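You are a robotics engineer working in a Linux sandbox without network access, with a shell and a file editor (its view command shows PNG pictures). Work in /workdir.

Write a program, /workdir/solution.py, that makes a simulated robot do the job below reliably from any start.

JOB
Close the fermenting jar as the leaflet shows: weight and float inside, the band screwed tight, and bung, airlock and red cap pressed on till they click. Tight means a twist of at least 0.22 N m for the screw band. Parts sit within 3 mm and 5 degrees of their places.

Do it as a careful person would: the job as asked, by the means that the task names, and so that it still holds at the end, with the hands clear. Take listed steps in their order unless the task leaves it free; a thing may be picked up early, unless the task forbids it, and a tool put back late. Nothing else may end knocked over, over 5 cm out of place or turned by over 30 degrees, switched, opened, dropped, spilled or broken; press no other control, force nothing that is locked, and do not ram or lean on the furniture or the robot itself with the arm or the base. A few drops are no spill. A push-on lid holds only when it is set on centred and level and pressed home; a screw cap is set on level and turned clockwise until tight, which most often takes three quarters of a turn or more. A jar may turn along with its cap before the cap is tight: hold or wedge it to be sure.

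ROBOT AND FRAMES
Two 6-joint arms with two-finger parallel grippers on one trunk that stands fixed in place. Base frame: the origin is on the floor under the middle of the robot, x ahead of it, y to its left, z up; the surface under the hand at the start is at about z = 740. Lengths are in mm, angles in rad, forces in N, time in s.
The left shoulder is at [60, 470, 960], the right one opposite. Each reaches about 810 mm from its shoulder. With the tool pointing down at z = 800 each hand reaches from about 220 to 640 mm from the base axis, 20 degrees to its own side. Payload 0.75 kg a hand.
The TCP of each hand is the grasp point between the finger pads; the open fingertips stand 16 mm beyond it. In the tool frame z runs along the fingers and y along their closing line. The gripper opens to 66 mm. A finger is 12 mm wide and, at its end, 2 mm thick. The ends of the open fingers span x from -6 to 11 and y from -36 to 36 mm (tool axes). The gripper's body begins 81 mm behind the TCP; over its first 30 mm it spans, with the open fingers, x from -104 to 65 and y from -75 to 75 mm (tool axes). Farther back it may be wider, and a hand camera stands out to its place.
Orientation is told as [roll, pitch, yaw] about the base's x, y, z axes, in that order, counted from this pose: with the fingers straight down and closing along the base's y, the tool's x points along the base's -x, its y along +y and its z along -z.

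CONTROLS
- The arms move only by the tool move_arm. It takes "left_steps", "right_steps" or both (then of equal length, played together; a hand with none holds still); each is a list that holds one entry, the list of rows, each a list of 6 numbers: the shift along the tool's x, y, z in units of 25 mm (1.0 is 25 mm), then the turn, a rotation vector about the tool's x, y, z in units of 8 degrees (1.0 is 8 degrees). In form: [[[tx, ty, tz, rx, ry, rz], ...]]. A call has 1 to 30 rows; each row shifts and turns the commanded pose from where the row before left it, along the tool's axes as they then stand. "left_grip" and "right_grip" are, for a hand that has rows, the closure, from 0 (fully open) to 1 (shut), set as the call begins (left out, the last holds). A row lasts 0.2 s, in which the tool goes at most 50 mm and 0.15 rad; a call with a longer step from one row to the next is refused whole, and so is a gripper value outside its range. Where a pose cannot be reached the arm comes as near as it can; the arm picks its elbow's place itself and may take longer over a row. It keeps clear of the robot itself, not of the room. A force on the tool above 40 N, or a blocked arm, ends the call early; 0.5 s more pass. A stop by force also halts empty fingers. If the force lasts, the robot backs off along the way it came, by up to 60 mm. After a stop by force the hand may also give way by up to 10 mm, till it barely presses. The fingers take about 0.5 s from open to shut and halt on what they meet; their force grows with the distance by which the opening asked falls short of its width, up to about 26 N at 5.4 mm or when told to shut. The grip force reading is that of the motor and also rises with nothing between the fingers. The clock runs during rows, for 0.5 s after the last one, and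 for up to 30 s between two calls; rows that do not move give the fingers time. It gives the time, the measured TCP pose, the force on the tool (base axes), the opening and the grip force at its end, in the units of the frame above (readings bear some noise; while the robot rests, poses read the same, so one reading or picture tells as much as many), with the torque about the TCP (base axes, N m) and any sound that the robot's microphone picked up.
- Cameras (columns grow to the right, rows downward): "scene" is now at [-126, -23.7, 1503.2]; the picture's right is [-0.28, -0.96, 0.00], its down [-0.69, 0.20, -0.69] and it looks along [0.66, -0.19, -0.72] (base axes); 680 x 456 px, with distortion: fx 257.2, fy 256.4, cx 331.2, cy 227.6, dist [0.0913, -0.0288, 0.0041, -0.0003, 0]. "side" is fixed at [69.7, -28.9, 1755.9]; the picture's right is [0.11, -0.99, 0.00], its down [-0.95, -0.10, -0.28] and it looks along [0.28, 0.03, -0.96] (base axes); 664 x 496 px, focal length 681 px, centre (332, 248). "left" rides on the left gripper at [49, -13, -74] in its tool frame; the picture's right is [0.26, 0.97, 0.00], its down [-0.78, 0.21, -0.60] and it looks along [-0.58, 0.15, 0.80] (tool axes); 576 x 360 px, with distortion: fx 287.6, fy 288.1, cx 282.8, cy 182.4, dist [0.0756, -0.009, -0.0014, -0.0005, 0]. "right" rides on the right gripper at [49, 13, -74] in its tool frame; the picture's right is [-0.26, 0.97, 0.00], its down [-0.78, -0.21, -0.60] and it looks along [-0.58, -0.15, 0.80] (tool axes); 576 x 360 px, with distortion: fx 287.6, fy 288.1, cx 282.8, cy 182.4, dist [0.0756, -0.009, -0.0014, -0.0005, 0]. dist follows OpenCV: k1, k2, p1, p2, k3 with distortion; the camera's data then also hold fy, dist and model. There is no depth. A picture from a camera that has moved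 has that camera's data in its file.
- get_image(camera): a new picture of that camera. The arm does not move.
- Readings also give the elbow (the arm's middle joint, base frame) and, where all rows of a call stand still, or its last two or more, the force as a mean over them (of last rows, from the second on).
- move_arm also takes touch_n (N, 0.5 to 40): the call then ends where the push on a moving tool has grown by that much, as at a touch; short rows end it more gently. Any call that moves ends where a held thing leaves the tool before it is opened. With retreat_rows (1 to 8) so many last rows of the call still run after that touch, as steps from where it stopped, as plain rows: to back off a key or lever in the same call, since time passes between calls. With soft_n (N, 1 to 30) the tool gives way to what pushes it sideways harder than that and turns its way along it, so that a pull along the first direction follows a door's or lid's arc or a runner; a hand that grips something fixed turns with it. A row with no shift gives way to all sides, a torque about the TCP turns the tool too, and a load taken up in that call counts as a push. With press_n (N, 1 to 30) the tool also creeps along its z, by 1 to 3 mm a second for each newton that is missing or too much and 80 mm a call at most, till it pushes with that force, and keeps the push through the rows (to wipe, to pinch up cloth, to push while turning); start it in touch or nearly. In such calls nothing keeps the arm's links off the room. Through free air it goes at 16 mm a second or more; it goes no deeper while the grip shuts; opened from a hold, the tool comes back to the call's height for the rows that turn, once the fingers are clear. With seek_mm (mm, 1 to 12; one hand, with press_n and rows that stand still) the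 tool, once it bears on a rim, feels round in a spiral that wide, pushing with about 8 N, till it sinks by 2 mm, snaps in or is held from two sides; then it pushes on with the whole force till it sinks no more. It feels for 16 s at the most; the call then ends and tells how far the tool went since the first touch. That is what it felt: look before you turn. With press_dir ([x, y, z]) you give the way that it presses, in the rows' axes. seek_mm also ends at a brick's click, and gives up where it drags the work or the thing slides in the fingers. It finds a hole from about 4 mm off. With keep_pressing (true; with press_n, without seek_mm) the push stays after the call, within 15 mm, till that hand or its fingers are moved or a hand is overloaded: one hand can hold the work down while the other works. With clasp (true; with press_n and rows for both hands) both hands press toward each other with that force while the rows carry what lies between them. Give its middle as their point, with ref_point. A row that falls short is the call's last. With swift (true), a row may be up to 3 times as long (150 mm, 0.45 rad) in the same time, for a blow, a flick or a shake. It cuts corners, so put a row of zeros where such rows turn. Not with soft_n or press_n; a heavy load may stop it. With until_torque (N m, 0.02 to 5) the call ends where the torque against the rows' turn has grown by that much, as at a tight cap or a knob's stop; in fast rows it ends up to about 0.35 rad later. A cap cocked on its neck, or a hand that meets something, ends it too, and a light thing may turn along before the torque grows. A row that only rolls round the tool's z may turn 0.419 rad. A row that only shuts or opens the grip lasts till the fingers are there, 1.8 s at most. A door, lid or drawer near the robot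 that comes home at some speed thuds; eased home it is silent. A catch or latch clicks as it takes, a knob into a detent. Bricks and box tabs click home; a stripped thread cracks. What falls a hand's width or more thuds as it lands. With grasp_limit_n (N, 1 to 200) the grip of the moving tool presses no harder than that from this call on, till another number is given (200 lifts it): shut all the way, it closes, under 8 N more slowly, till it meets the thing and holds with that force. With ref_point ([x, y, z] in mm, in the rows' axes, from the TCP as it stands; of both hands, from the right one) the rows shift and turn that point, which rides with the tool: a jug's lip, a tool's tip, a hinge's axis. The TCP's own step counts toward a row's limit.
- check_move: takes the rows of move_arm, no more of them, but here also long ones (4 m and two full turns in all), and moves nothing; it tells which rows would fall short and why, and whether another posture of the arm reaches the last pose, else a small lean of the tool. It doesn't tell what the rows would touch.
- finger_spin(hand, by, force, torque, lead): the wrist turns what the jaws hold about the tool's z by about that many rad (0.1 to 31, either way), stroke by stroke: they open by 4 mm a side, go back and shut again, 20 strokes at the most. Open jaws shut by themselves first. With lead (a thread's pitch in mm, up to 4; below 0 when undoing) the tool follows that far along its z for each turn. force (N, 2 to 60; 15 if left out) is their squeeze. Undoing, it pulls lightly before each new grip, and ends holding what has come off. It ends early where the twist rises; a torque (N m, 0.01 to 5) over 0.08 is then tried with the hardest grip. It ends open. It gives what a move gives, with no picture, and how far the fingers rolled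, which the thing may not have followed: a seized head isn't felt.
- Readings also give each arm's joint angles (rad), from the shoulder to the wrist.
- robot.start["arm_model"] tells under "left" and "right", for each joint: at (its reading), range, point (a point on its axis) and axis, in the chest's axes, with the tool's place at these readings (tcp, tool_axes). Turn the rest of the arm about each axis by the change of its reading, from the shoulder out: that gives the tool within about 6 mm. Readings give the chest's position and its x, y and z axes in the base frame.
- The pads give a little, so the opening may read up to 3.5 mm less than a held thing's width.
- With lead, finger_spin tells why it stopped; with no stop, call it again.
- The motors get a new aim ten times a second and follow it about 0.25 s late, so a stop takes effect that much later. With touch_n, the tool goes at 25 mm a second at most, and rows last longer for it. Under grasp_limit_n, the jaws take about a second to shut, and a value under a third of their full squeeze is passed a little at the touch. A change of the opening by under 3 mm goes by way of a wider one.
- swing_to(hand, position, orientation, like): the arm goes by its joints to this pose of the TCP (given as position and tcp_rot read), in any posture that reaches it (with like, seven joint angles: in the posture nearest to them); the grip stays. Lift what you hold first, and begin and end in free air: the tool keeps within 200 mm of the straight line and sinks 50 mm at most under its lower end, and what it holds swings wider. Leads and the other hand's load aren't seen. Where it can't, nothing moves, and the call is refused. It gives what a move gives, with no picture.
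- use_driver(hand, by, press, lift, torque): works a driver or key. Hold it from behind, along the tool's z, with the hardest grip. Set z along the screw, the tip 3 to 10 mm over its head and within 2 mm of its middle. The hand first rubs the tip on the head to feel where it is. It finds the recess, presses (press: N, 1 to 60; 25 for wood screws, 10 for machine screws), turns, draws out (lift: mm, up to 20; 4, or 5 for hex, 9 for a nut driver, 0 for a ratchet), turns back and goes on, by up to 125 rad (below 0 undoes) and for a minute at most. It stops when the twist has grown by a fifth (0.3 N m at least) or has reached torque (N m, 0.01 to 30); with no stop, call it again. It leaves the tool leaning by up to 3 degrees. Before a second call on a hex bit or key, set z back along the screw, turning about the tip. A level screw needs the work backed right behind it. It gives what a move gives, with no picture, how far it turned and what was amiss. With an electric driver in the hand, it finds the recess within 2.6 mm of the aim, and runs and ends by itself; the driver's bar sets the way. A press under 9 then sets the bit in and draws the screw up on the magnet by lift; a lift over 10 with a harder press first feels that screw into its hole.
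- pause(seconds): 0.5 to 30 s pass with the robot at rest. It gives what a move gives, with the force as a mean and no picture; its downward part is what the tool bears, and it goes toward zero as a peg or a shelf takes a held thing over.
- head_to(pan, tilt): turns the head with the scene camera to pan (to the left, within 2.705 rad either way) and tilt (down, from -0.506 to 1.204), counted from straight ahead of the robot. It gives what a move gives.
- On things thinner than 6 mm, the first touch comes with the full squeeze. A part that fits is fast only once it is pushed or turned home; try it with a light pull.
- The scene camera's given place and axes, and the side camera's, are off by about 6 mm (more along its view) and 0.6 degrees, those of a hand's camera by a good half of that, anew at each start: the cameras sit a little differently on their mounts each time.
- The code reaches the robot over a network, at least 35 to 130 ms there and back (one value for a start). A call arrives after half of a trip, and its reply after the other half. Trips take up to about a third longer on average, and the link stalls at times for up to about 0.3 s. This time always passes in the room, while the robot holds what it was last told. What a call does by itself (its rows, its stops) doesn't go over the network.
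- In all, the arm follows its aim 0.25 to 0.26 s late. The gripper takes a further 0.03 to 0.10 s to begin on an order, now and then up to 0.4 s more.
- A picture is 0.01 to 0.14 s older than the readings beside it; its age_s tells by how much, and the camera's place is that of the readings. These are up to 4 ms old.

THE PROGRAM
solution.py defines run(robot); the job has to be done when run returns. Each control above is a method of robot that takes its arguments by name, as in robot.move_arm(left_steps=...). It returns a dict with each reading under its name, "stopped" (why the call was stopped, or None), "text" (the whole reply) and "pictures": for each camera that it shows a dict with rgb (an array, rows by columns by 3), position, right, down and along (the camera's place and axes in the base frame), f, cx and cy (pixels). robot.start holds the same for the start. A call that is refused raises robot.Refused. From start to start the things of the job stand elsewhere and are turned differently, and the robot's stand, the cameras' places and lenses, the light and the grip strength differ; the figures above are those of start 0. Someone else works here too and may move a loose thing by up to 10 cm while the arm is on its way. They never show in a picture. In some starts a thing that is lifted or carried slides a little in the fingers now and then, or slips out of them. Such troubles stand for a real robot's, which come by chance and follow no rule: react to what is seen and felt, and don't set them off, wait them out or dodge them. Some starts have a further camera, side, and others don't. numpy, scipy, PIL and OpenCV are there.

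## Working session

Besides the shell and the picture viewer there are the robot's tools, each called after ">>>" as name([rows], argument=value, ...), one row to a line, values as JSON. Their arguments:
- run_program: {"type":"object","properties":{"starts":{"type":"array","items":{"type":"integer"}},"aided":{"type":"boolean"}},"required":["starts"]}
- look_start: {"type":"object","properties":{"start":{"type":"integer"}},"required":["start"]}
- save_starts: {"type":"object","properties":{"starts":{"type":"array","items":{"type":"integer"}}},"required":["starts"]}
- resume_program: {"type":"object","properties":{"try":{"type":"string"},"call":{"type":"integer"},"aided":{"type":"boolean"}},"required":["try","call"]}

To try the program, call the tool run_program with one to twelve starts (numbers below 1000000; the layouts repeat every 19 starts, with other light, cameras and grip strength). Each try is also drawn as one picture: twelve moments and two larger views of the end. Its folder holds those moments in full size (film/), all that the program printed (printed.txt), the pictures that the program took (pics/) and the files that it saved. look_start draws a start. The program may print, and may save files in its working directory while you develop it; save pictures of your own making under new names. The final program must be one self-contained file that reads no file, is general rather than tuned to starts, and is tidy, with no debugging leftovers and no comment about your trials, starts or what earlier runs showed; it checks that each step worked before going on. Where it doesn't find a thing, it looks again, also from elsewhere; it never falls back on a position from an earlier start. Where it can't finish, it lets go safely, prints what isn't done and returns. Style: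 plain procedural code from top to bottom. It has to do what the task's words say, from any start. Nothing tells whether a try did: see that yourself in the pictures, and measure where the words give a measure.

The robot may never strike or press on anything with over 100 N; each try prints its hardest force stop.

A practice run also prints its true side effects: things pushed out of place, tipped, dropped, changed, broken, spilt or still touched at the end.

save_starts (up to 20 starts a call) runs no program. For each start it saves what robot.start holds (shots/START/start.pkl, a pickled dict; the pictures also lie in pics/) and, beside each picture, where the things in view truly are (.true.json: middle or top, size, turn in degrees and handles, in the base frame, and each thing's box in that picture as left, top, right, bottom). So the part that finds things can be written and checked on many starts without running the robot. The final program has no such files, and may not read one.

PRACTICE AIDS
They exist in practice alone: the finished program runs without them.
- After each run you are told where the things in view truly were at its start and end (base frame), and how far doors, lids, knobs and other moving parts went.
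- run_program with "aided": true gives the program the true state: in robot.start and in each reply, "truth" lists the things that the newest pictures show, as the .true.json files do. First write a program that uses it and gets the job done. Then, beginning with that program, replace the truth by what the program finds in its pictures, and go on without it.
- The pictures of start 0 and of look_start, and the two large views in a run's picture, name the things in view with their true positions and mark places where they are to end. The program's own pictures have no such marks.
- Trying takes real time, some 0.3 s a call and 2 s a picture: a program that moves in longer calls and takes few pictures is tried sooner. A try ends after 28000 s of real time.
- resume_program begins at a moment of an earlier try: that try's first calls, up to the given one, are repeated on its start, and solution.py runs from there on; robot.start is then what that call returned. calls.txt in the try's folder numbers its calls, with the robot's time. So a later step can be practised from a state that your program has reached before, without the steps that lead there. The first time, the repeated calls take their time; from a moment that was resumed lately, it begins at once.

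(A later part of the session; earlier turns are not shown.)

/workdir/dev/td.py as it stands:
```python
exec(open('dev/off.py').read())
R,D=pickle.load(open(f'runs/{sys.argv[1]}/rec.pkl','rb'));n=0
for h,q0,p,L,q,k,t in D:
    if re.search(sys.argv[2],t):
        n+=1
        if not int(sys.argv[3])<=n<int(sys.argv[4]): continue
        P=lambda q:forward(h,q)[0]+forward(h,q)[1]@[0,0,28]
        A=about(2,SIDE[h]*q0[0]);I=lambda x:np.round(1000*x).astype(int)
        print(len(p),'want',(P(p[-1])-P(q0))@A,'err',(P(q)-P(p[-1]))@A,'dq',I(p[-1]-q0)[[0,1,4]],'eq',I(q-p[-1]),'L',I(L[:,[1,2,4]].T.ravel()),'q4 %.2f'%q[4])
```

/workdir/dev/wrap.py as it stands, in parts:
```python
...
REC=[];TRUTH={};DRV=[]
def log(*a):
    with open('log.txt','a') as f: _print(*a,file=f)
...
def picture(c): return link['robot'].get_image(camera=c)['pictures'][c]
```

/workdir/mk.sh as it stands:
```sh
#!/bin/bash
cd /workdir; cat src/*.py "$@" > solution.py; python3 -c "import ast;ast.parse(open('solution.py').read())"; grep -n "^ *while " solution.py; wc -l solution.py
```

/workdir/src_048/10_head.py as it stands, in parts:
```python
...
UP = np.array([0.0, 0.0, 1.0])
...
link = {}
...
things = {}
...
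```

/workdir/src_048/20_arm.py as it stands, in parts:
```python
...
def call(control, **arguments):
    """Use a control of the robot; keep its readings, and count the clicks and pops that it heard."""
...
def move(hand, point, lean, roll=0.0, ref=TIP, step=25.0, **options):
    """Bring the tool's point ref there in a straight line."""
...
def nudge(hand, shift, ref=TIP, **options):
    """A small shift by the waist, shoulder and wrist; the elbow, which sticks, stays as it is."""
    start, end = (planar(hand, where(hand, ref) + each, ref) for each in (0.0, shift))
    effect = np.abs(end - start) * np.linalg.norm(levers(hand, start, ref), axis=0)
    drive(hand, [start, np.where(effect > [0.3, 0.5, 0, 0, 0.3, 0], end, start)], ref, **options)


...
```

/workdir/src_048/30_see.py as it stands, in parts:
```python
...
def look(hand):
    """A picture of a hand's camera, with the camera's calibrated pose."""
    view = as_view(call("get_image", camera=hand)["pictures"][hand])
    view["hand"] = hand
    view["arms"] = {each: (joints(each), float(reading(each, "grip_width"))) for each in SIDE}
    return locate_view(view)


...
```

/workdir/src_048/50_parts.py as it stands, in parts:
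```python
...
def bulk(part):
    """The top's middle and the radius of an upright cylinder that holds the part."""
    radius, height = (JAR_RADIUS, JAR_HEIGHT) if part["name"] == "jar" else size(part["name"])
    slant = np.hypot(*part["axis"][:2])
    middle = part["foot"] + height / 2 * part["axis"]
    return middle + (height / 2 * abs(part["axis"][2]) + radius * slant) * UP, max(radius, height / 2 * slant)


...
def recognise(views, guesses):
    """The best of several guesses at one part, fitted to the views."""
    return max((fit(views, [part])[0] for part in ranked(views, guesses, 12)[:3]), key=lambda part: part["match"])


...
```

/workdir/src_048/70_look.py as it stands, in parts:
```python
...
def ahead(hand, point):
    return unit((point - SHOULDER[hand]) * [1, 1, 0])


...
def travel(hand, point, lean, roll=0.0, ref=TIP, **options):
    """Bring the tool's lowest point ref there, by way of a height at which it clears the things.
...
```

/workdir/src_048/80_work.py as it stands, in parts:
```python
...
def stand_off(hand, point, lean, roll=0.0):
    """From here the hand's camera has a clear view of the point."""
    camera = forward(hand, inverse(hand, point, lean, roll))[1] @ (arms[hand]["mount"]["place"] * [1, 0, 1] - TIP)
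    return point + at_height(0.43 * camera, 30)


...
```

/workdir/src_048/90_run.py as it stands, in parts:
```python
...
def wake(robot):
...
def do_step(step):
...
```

View /workdir/v/a.png

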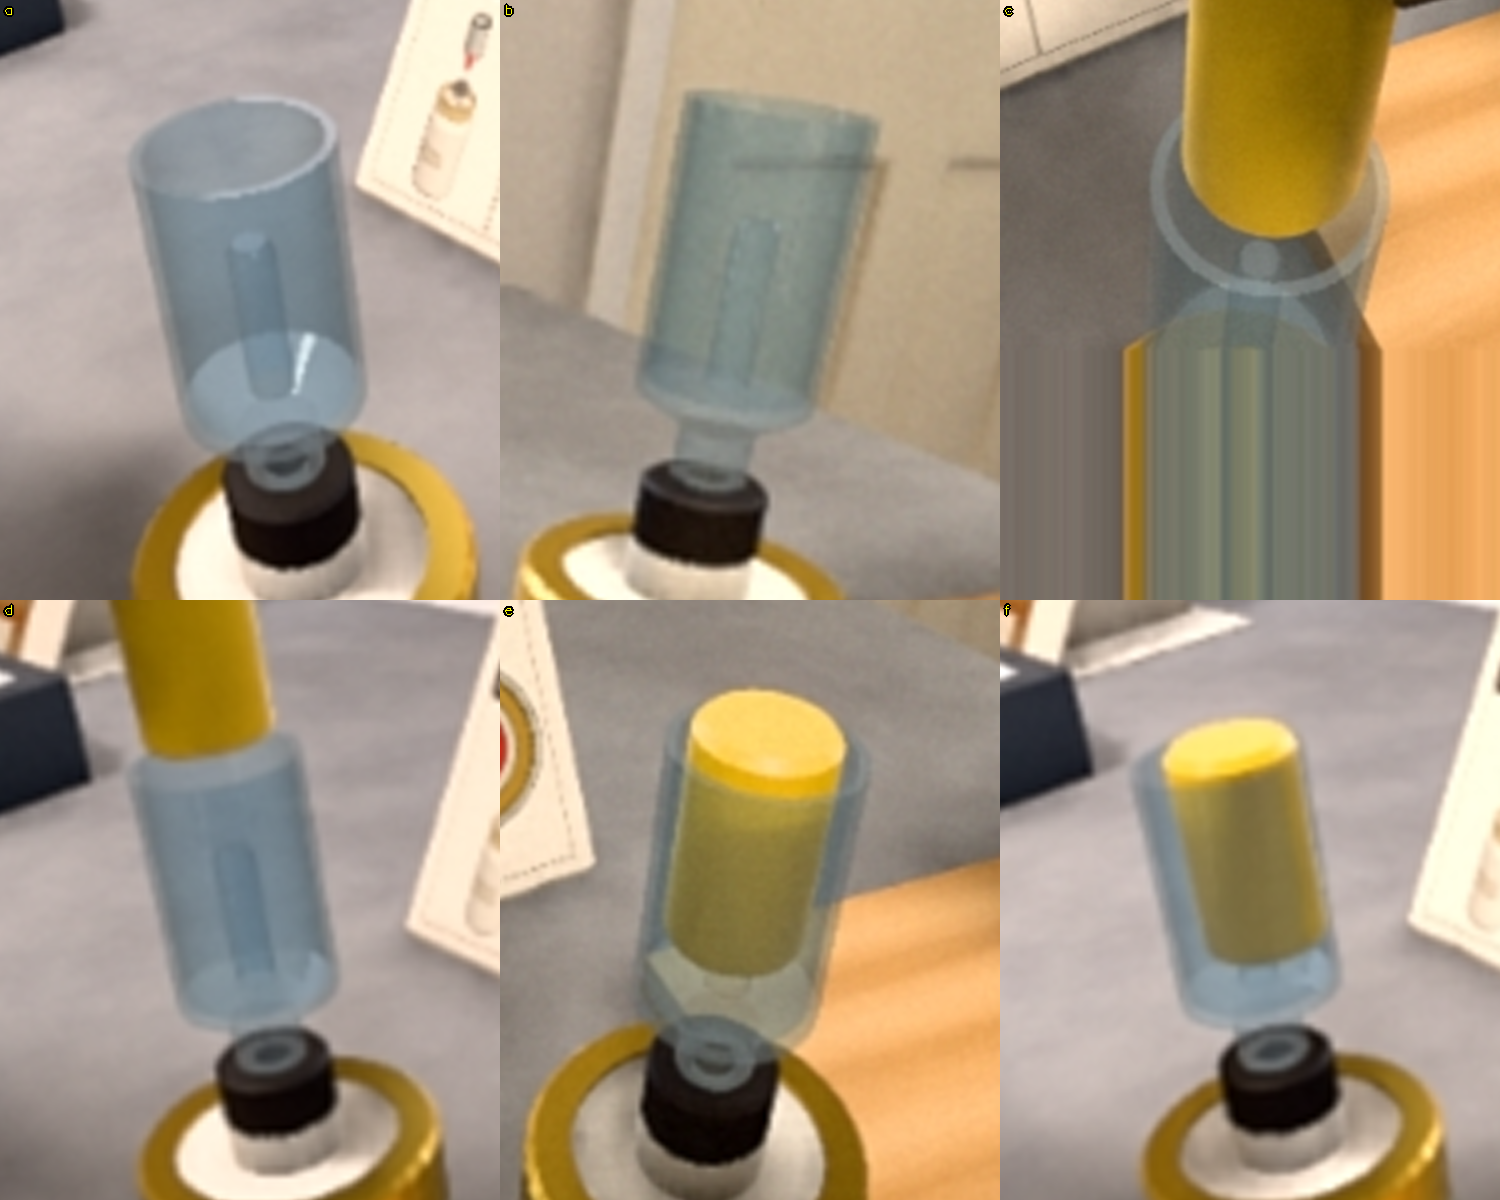

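```bash
cd /workdir && cat > /tmp/x1.py <<'E'


def run(robot):
    wake(robot)
    do_step("calibration")
    hand="right";old=things["cap"];top=bulk(old)[0];a=ahead(hand,top);t=np.cross(UP,a)
    def shot(tag):
        p=recognise([look(hand)],[old]);d=p["foot"]-old["foot"]
        log(tag,'rad %.1f tan %.1f m %.2f'%(d@a,d@t,p['match']),link['reply']['right_joint angles'],REC[-1]['pic']['age_s'],link['reply']['right_wrist_torque'])
    for lean in (0.7,0.6,0.5,0.7):
        travel(hand,np.array([270.,-30,1000]),0.5,opening=66)
        travel(hand,stand_off(hand,top,lean),lean,opening=66)
        shot('%.1f first'%lean);shot('    again')
        picture("scene")
        call("pause",seconds=1.0);shot('    pause')
        nudge(hand,4*t);shot('    left ')
        nudge(hand,-4*t);shot('    right')
        move(hand,top+14*UP,lean);shot('    above')
E
./mk.sh /tmp/x1.py dev/wrap.py
```

```text
1670 solution.py
```

>>> run_program(starts=[207,242], aided=true)

```text
start 207: the program ran to its end; ended at 122 s after 89 calls; force stops 0; side effects: none; picture: runs/049_start207/film.png
truly, at the start (base frame, mm): fermenting jar middle [408.0, 171.0, 807.0], turned -108.0 degrees; pickling weight middle [360.0, -33.0, 771.0], turned -101.0 degrees; airlock lid middle [438.0, -48.0, 767.0], turned -101.0 degrees; airlock float middle [344.0, -91.0, 779.0], turned -101.0 degrees; screw band middle [418.0, -131.0, 767.0], turned -101.0 degrees; rubber bung middle [439.0, 58.0, 752.0], turned -165.0 degrees; airlock middle [385.0, 45.0, 778.0], turned -65.0 degrees; airlock cap middle [328.0, -203.0, 764.0], turned -101.0 degrees; airlock parts board middle [383.0, -124.0, 749.0], turned -101.0 degrees; fermenting jar leaflet middle [657.0, 163.0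, 873.0], turned -92.0 degrees
truly, at the end (base frame, mm): fermenting jar middle [408.0, 171.0, 807.0], turned -108.0 degrees; pickling weight middle [360.0, -33.0, 771.0], turned -101.0 degrees; airlock lid middle [438.0, -48.0, 767.0], turned -101.0 degrees; airlock float middle [344.0, -91.0, 779.0], turned -101.0 degrees; screw band middle [418.0, -131.0, 767.0], turned -101.0 degrees; rubber bung middle [439.0, 58.0, 752.0], turned -165.0 degrees; airlock middle [385.0, 45.0, 778.0], turned -65.0 degrees; airlock cap middle [328.0, -203.0, 764.0], turned -101.0 degrees; airlock parts board middle [383.0, -124.0, 749.0], turned -101.0 degrees; shipping label middle [495.0, 770.0, 815.0], turned -90.0 degrees

start 242: the program ran to its end; ended at 122 s after 89 calls; force stops 0; side effects: none; picture: runs/049_start242/film.png
truly, at the start (base frame, mm): fermenting jar middle [377.0, 96.0, 807.0], turned 91.0 degrees; pickling weight middle [335.0, -113.0, 771.0], turned -90.0 degrees; airlock lid middle [415.0, -114.0, 767.0], turned -90.0 degrees; airlock float middle [330.0, -173.0, 779.0], turned -90.0 degrees; screw band middle [410.0, -199.0, 767.0], turned -90.0 degrees; rubber bung middle [551.0, -110.0, 752.0], turned 107.0 degrees; airlock middle [455.0, 47.0, 778.0], turned -80.0 degrees; airlock cap middle [334.0, -286.0, 764.0], turned -90.0 degrees; airlock parts board middle [375.0, -199.0, 749.0], turned -90.0 degrees
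truly, at the end (base frame, mm): fermenting jar middle [377.0, 96.0, 807.0], turned 91.0 degrees; pickling weight middle [335.0, -113.0, 771.0], turned -90.0 degrees; airlock lid middle [415.0, -114.0, 767.0], turned -90.0 degrees; airlock float middle [330.0, -173.0, 779.0], turned -90.0 degrees; screw band middle [410.0, -199.0, 767.0], turned -90.0 degrees; rubber bung middle [551.0, -110.0, 752.0], turned 107.0 degrees; airlock middle [455.0, 47.0, 778.0], turned -80.0 degrees; airlock cap middle [334.0, -286.0, 764.0], turned -90.0 degrees; airlock parts board middle [375.0, -199.0, 749.0], turned -90.0 degrees; shipping label middle [545.0, 720.0, 815.0], turned -90.0 degrees
```

```bash
cd /workdir && cat runs/049*/log.txt | cut -c1-150
```

```text
0 #0 do_step calibration
50 #30 survey ({} {} {} {})
0.7 first rad 1.7 tan -10.9 m 0.73 [0.756, 0.148, 0.0, 2.641, 0.003, -0.298, 0.016] 0.014 [0.19, -0.19, 0.07]
    again rad 1.6 tan -10.0 m 0.71 [0.756, 0.148, 0.0, 2.641, 0.003, -0.298, 0.016] 0.015 [0.19, -0.19, 0.07]
    pause rad 1.9 tan 2.1 m 0.67 [0.757, 0.148, 0.0, 2.639, 0.014, -0.297, 0.01] 0.039 [0.14, -0.19, 0.05]
    left  rad 2.1 tan 2.1 m 0.67 [0.766, 0.148, 0.0, 2.639, 0.019, -0.3, 0.009] 0.035 [-0.18, 0.25, 0.03]
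    right rad 2.1 tan 1.9 m 0.68 [0.752, 0.148, 0.0, 2.639, 0.012, -0.302, 0.016] 0.029 [0.15, -0.23, 0.06]
    above rad 1.5 tan 1.9 m 0.66 [0.766, 0.279, 0.0, 2.489, 0.028, -0.291, 0.0] 0.046 [-0.16, 0.2, -0.1]
0.6 first rad 1.8 tan -4.9 m 0.71 [0.759, 0.127, 0.0, 2.567, -0.012, -0.108, 0.035] 0.034 [-0.21, 0.21, 0.08]
    again rad 1.7 tan -4.5 m 0.69 [0.759, 0.127, 0.0, 2.567, -0.012, -0.108, 0.035] 0.024 [-0.21, 0.21, 0.08]
    pause rad 2.2 tan 3.2 m 0.67 [0.759, 0.127, 0.0, 2.566, -0.009, -0.108, 0.033] 0.045 [-0.16, 0.1, 0.09]
    left  rad 1.9 tan 3.9 m 0.66 [0.775, 0.127, 0.0, 2.566, 0.044, -0.106, -0.021] 0.018 [0.19, -0.2, -0.02]
    right rad 2.0 tan 3.8 m 0.68 [0.757, 0.127, 0.0, 2.566, -0.01, -0.105, 0.038] 0.025 [0.1, -0.12, 0.06]
    above rad 1.6 tan 3.2 m 0.66 [0.763, 0.26, 0.0, 2.429, 0.005, -0.105, 0.019] 0.042 [-0.02, 0.05, -0.06]
0.5 first rad 0.7 tan -0.7 m 0.80 [0.764, 0.122, 0.0, 2.492, 0.021, 0.075, 0.005] 0.02 [-0.11, 0.15, 0.01]
    again rad -0.5 tan -0.8 m 0.74 [0.764, 0.122, 0.0, 2.492, 0.021, 0.075, 0.005] 0.02 [-0.11, 0.15, 0.01]
    pause rad 1.2 tan -0.5 m 0.74 [0.766, 0.122, 0.0, 2.492, 0.028, 0.068, -0.002] 0.034 [-0.15, 0.19, -0.09]
    left  rad 1.7 tan -1.1 m 0.71 [0.777, 0.122, 0.0, 2.492, -0.047, 0.068, 0.075] 0.017 [0.24, -0.13, -0.12]
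    right rad 1.2 tan -0.7 m 0.70 [0.766, 0.122, 0.0, 2.492, -0.033, 0.061, 0.059] 0.024 [-0.18, 0.27, -0.11]
    above rad 1.1 tan -0.8 m 0.65 [0.761, 0.258, 0.0, 2.361, 0.044, 0.065, -0.019] 0.031 [0.1, -0.2, 0.08]
0.7 first rad 1.7 tan -11.6 m 0.76 [0.763, 0.148, 0.0, 2.641, 0.01, -0.302, 0.01] 0.019 [0.14, -0.2, 0.06]
    again rad 1.7 tan -10.7 m 0.74 [0.763, 0.148, 0.0, 2.641, 0.01, -0.302, 0.01] 0.019 [0.14, -0.2, 0.06]
    pause rad 2.0 tan 2.0 m 0.68 [0.764, 0.148, 0.0, 2.639, 0.019, -0.3, 0.005] 0.043 [0.14, -0.2, 0.12]
    left  rad 1.8 tan 2.0 m 0.67 [0.777, 0.148, 0.0, 2.639, 0.033, -0.307, -0.002] 0.026 [-0.18, 0.26, -0.06]
    right rad 1.9 tan 2.1 m 0.67 [0.764, 0.148, 0.0, 2.639, 0.021, -0.304, 0.005] 0.043 [-0.06, 0.1, -0.09]
    above rad 1.3 tan 1.6 m 0.65 [0.768, 0.281, 0.0, 2.491, 0.023, -0.288, 0.005] 0.04 [-0.16, 0.18, -0.07]
END 122 real 168
0 #0 do_step calibration
50 #30 survey ({} {} {} {})
0.7 first rad 0.6 tan -5.5 m 0.76 [0.572, 0.047, 0.0, 2.819, -0.005, -0.393, 0.093] 0.114 [-0.12, 0.21, 0.08]
    again rad 0.3 tan -4.1 m 0.77 [0.572, 0.047, 0.0, 2.819, -0.005, -0.393, 0.093] 0.094 [-0.12, 0.21, 0.08]
    pause rad 0.5 tan 3.8 m 0.70 [0.572, 0.047, 0.0, 2.817, 0.002, -0.394, 0.089] 0.101 [-0.07, 0.05, 0.07]
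    left  rad 0.6 tan 3.7 m 0.67 [0.579, 0.044, 0.0, 2.817, -0.024, -0.382, 0.103] 0.11 [0.18, -0.24, -0.12]
    right rad 0.6 tan 3.7 m 0.66 [0.571, 0.044, 0.0, 2.817, 0.003, -0.384, 0.086] 0.096 [-0.09, 0.11, 0.09]
    above rad 0.4 tan 3.8 m 0.63 [0.576, 0.208, 0.0, 2.677, 0.01, -0.419, 0.082] 0.107 [0.13, -0.25, 0.13]
0.6 first rad 0.2 tan -1.9 m 0.71 [0.571, 0.016, 0.0, 2.744, 0.0, -0.194, 0.089] 0.117 [0.04, -0.12, 0.08]
    again rad 0.1 tan -1.8 m 0.71 [0.571, 0.016, 0.0, 2.744, 0.0, -0.194, 0.089] 0.097 [0.04, -0.12, 0.08]
    pause rad 0.2 tan 3.9 m 0.69 [0.571, 0.016, 0.0, 2.744, 0.002, -0.194, 0.089] 0.105 [0.1, -0.17, 0.06]
    left  rad 0.4 tan 4.1 m 0.68 [0.576, 0.016, 0.0, 2.744, -0.028, -0.194, 0.112] 0.114 [0.15, -0.21, -0.07]
    right rad 0.6 tan 3.9 m 0.69 [0.565, 0.016, 0.0, 2.742, -0.031, -0.194, 0.117] 0.1 [0.08, -0.1, 0.07]
    above rad -0.2 tan 3.5 m 0.59 [0.569, 0.178, 0.0, 2.611, -0.017, -0.225, 0.106] 0.1 [0.16, -0.24, -0.1]
0.5 first rad -0.6 tan 6.7 m 0.70 [0.574, 0.005, 0.0, 2.667, -0.014, -0.002, 0.098] 0.109 [-0.07, 0.1, 0.06]
    again rad -0.5 tan 6.8 m 0.71 [0.574, 0.005, 0.0, 2.667, -0.014, -0.002, 0.098] 0.123 [-0.07, 0.1, 0.06]
    pause rad -0.4 tan 7.5 m 0.71 [0.574, 0.005, 0.0, 2.667, -0.005, -0.002, 0.093] 0.096 [-0.1, 0.08, 0.13]
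    left  rad -0.4 tan 7.2 m 0.74 [0.586, 0.005, 0.0, 2.667, 0.003, -0.002, 0.089] 0.116 [0.09, -0.09, -0.1]
    right rad -0.2 tan 7.1 m 0.76 [0.574, 0.005, 0.0, 2.665, 0.005, -0.003, 0.089] 0.102 [0.18, -0.21, -0.08]
    above rad -0.5 tan 4.7 m 0.60 [0.565, 0.161, 0.0, 2.543, -0.038, -0.038, 0.124] 0.112 [-0.16, 0.26, 0.07]
0.7 first rad 0.4 tan -5.0 m 0.74 [0.569, 0.054, 0.0, 2.813, -0.007, -0.405, 0.093] 0.112 [-0.17, 0.2, 0.08]
    again rad 0.4 tan -4.2 m 0.72 [0.569, 0.054, 0.0, 2.813, -0.007, -0.405, 0.093] 0.115 [-0.17, 0.2, 0.08]
    pause rad 0.5 tan 3.6 m 0.66 [0.569, 0.054, 0.0, 2.812, 0.0, -0.405, 0.089] 0.099 [-0.12, 0.14, 0.08]
    left  rad 0.4 tan 3.8 m 0.67 [0.581, 0.058, 0.0, 2.812, 0.0, -0.41, 0.087] 0.108 [-0.04, 0.1, -0.09]
    right rad 0.3 tan 3.6 m 0.67 [0.569, 0.058, 0.0, 2.812, 0.0, -0.41, 0.091] 0.108 [0.13, -0.23, 0.01]
    above rad 0.1 tan 3.3 m 0.63 [0.571, 0.213, 0.0, 2.67, 0.002, -0.415, 0.089] 0.118 [0.07, -0.09, -0.07]
END 122 real 166
```

```bash
cd /workdir && sed -n 3,32p runs/048_start246/log.txt | cut -c1-170; python3 dev/td.py 048_start207 'pick right airlock' 0 12 | cut -c1-170; python3 dev/td.py 048_start246 'touch_band' 18 36 | cut -c1-170;  grep -B8 -A5 PRINT runs/048_start239/log.txt | cut -c1-170
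```

```text
53 #30 do_step jar's place
53 #30 arrange_jar
      best_place -> (([498.  131.8] [460. 100.]) left 0.50) [0]
53 #30 inspect left jar 0.50
   saw [536.  158.6 739.8] ax [-0.0, 0.0, 1.0] m 0.77 c 0.00 mid [535.9 158.7 807.3] TRUE [534.0, 166.0, 807.0] t0
68 #32 pick left jar 0.50
      settle left -> True [5]
      lower left -> -1.75 [4] [-3.8  2.7 -4.1]
      grip left 0 200 -> 0.00 [1]
      grip left 66 -> 65.90 [1]
PRINT Trouble: the jar is not where it should be
87 #45 take_stock
92 #47 survey ()
   find jar None TRUE [461.0, 200.0, 807.0] t0
   find jar [463.1 194.4 740. ] ax [-0.0, 0.0, 1.0] m 0.88 c 0.77 mid [463.  194.5 807.5] TRUE [461.0, 200.0, 807.0] t0
118 #58 arrange_jar
      best_place -> (([461.6 147.2] [460. 100.]) left 0.50) [0]
124 #59 inspect left jar 0.50
   saw [462.9 194.2 740.2] ax [-0.0, 0.0, 1.0] m 0.81 c 0.00 mid [462.8 194.4 807.7] TRUE [461.0, 200.0, 807.0] t0
126 #61 pick left jar 0.50
      settle left -> True [2]
      lower left -> 0.44 [3] [-1.1  1.3 -1.8]
      grip left 0 200 -> 56.40 [1]
      lower left -> 1.33 [7] [-2.6  3.6 -4.4]
151 #78 let_go left
      grip left 66 -> 65.90 [1]
154 #80 do_step jar's place
154 #80 arrange_jar
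      best_place -> (() None None) [0]
154 #80 do_step weight
2 want [ 62.    8.  -16.3] err [-0.   1.4  1.2] dq [ 13 184  96] eq [  2  -3   0  16   2 -19] L [-1  0 -3  4 -2  0] q4 0.00
1 want [-0.  -1.4 -5.2] err [ 0.1  0.3 -0.4] dq [ -2  11 -11] eq [  1   1   0  11  -1 -17] L [ 0  1 -3  4 -2 -1] q4 -0.01
1 want [ 2.2 13.   0.5] err [-1.6  0.3 -3.4] dq [ 21   5 -20] eq [ 0  3  1 -2  5 -4] L [ 0  1 -2  4 -2 -1] q4 -0.03
1 want [ 1.6 -0.   3.4] err [ 0.3 -0.1  0.4] dq [ 0 -3 -8] eq [ -1   0   1 -85  -5  85] L [-1 -1 -3  3 -4 -2] q4 -0.04
1 want [-0.2 -0.3 -9. ] err [ 0.2 -2.   0.2] dq [  1  19 -19] eq [-3  0 -2 -9  3  5] L [-1 -1 -4  3 -2 -1] q4 -0.05
1 want [-0.2  1.9 -9. ] err [ 0.9 -1.5  0.9] dq [  3  20 -20] eq [ -4   0  -1 -43  -3  40] L [-1 -1 -4  3 -2 -1] q4 -0.08
1 want [-0.9  1.4 -9. ] err [ 0.4 -2.9  0.7] dq [  4  19 -16] eq [ -4  -1   0  23  -1 -26] L [-1 -1 -4  3 -2 -1] q4 -0.09
1 want [-0.3  2.8 -9. ] err [ 0.1 -2.2  0.9] dq [  4  21 -23] eq [ -3  -2   0  11   0 -14] L [-1 -1 -4  3 -2 -1] q4 -0.12
1 want [ 0.   2.1 -9. ] err [ 0.2 -1.5  0. ] dq [  3  22 -28] eq [ -3   0  -3 -22   7  19] L [-1 -1 -4  3 -2 -1] q4 -0.14
1 want [-0.2  1.4 -5.2] err [-0.6 -1.3 -0.7] dq [  3  13 -16] eq [ -3   0   0 -24   4  23] L [-1 -1 -4  3 -2 -1] q4 -0.15
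1 want [11.1 14.4 -9.3] err [ 1.9 -0.   2.1] dq [34 54 -7] eq [ -2  -3  -3  67  -1 -70] L [-3  0 -2  6 -2 -1] q4 0.04
2 want [-2.1 -0.6 -8.1] err [-0.3 -0.2  4.4] dq [ -1  -1 -21] eq [ 0 -4 -6  0  9 -9] L [-9 -7 20 20 -1 -8] q4 1.56
1 want [  0.5   1.3 -19.7] err [ 0.2  0.5 -0.9] dq [ -2  11 -55] eq [-1  7 -9  1  7 -7] L [ -7  -6  20  20  -5 -10] q4 1.51
1 want [-0.4 -0.5 -6. ] err [ 0.8  0.5 -2.4] dq [ 1 11 -2] eq [-1  7 -6  1  0 -7] L [ -9 -10  20  20  -8 -11] q4 1.51
1 want [-0.9 -0.5  2.4] err [2.  0.7 0.9] dq [ 1 -4  6] eq [-2  3 -9  0  0 -7] L [-11 -14  20  20  -8 -11] q4 1.52
1 want [-2.1 -0.7 -0.9] err [2.1 0.5 3.3] dq [2 2 8] eq [ -1   0 -10   1   3  -7] L [-12 -14  20  20  -8 -11] q4 1.53
1 want [-2.1 -0.5 -3.2] err [2.  0.4 2.2] dq [1 6 7] eq [ -1   2 -11   1   2  -7] L [-12 -14  20  20  -8 -12] q4 1.54
1 want [-2.1 -0.4 -2.1] err [2.8 0.7 2.1] dq [1 4 8] eq [ -1   4 -16   0   3  -7] L [-13 -14  20  20  -9 -13] q4 1.55
1 want [-2.9 -0.7 -2.1] err [2.8 0.6 2.8] dq [ 1  4 11] eq [ -1   0 -10   0  -1  -7] L [-14 -14  20  20  -9 -14] q4 1.56
1 want [-2.8 -0.6 -2.8] err [1.9 0.4 4.3] dq [ 1  5 11] eq [-1 -3 -8  0  2 -7] L [-14 -14  20  20  -9 -14] q4 1.57
1 want [-1.9 -0.4 -4.3] err [3.2 0.  2.2] dq [1 8 6] eq [  0   2 -11   1  -2  -7] L [-13 -12  20  20  -9 -15] q4 1.57
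1 want [-3.2  0.  -2.9] err [2.7 0.1 2.3] dq [ 0  6 12] eq [ -1   5 -17   1   4  -7] L [-14 -13  20  20  -9 -14] q4 1.59
1 want [-2.8  0.  -2.9] err [ 3.6 -0.1  4.6] dq [ 0  6 10] eq [  0   4 -24   1   8  -7] L [-14 -13  20  20  -9 -14] q4 1.61
1 want [-3.7  0.  -4.4] err [ 3.1 -0.1  0.6] dq [ 0  8 13] eq [  0  12 -25   0   8  -7] L [-14 -13  20  20  -9 -14] q4 1.63
1 want [-3.3 -0.  -2.9] err [3.8 0.  0.4] dq [ 0  6 12] eq [  0  16 -32  -1  11  -7] L [-14 -13  20  20  -9 -14] q4 1.65
1 want [-4.  -0.  -2.9] err [4.6 0.  3. ] dq [ 0  6 15] eq [  0  11 -33  -1   9 -11] L [-14 -13  20  20  -9 -14] q4 1.67
1 want [-4.7 -0.  -4.3] err [4.  0.1 7.1] dq [ 0  9 17] eq [  0   1 -28  -1  10  -7] L [-14 -13  20  20  -9 -14] q4 1.70
2 want [  45.7  342.2 -120.6] err [1.3 4.4 1.7] dq [ 805  545 -766] eq [  7   9 -17  -9   6  13] L [  2   0 -11  -5   5   8] q4 0.58
2 want [ 183.8 -309.4 -129. ] err [-0.3 -1.2  2.5] dq [ 598 1167  194] eq [ 2 -1 -7  0  6 -2] L [0 0 0 1 1 2] q4 1.57
93 #49 inspect left weight 0.45 -0.00
   saw [ 310.1 -116.   758.9] ax [-0.0, -0.0, 1.0] m 0.76 c 0.00 mid [ 310.1 -116.   771.9] TRUE [305.0, -115.0, 771.0] t0
99 #53 pick left weight 0.45 -0.00
      settle left -> True [1]
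   again weight [-0.4 -0.2  0.4] m 0.72 err [ 4.8 -0.6  1.3]
      settle left -> True [1]
      lower left -> 0.70 [3] [-4.1  9.9 -0.7]
      grip left 0 200 -> 13.50 [1]
PRINT Trouble: the weight is not where it should be
110 #62 take_stock
      grip left 66.00 -> 65.90 [1]
120 #65 survey ()
   find weight [ 314.8 -117.5  758.1] ax [0.0, -0.0, 1.0] m 0.75 c 0.30 mid [ 314.8 -117.6  771.1] TRUE [309.0, -116.0, 771.0] t0
132 #70 arrange_jar
```

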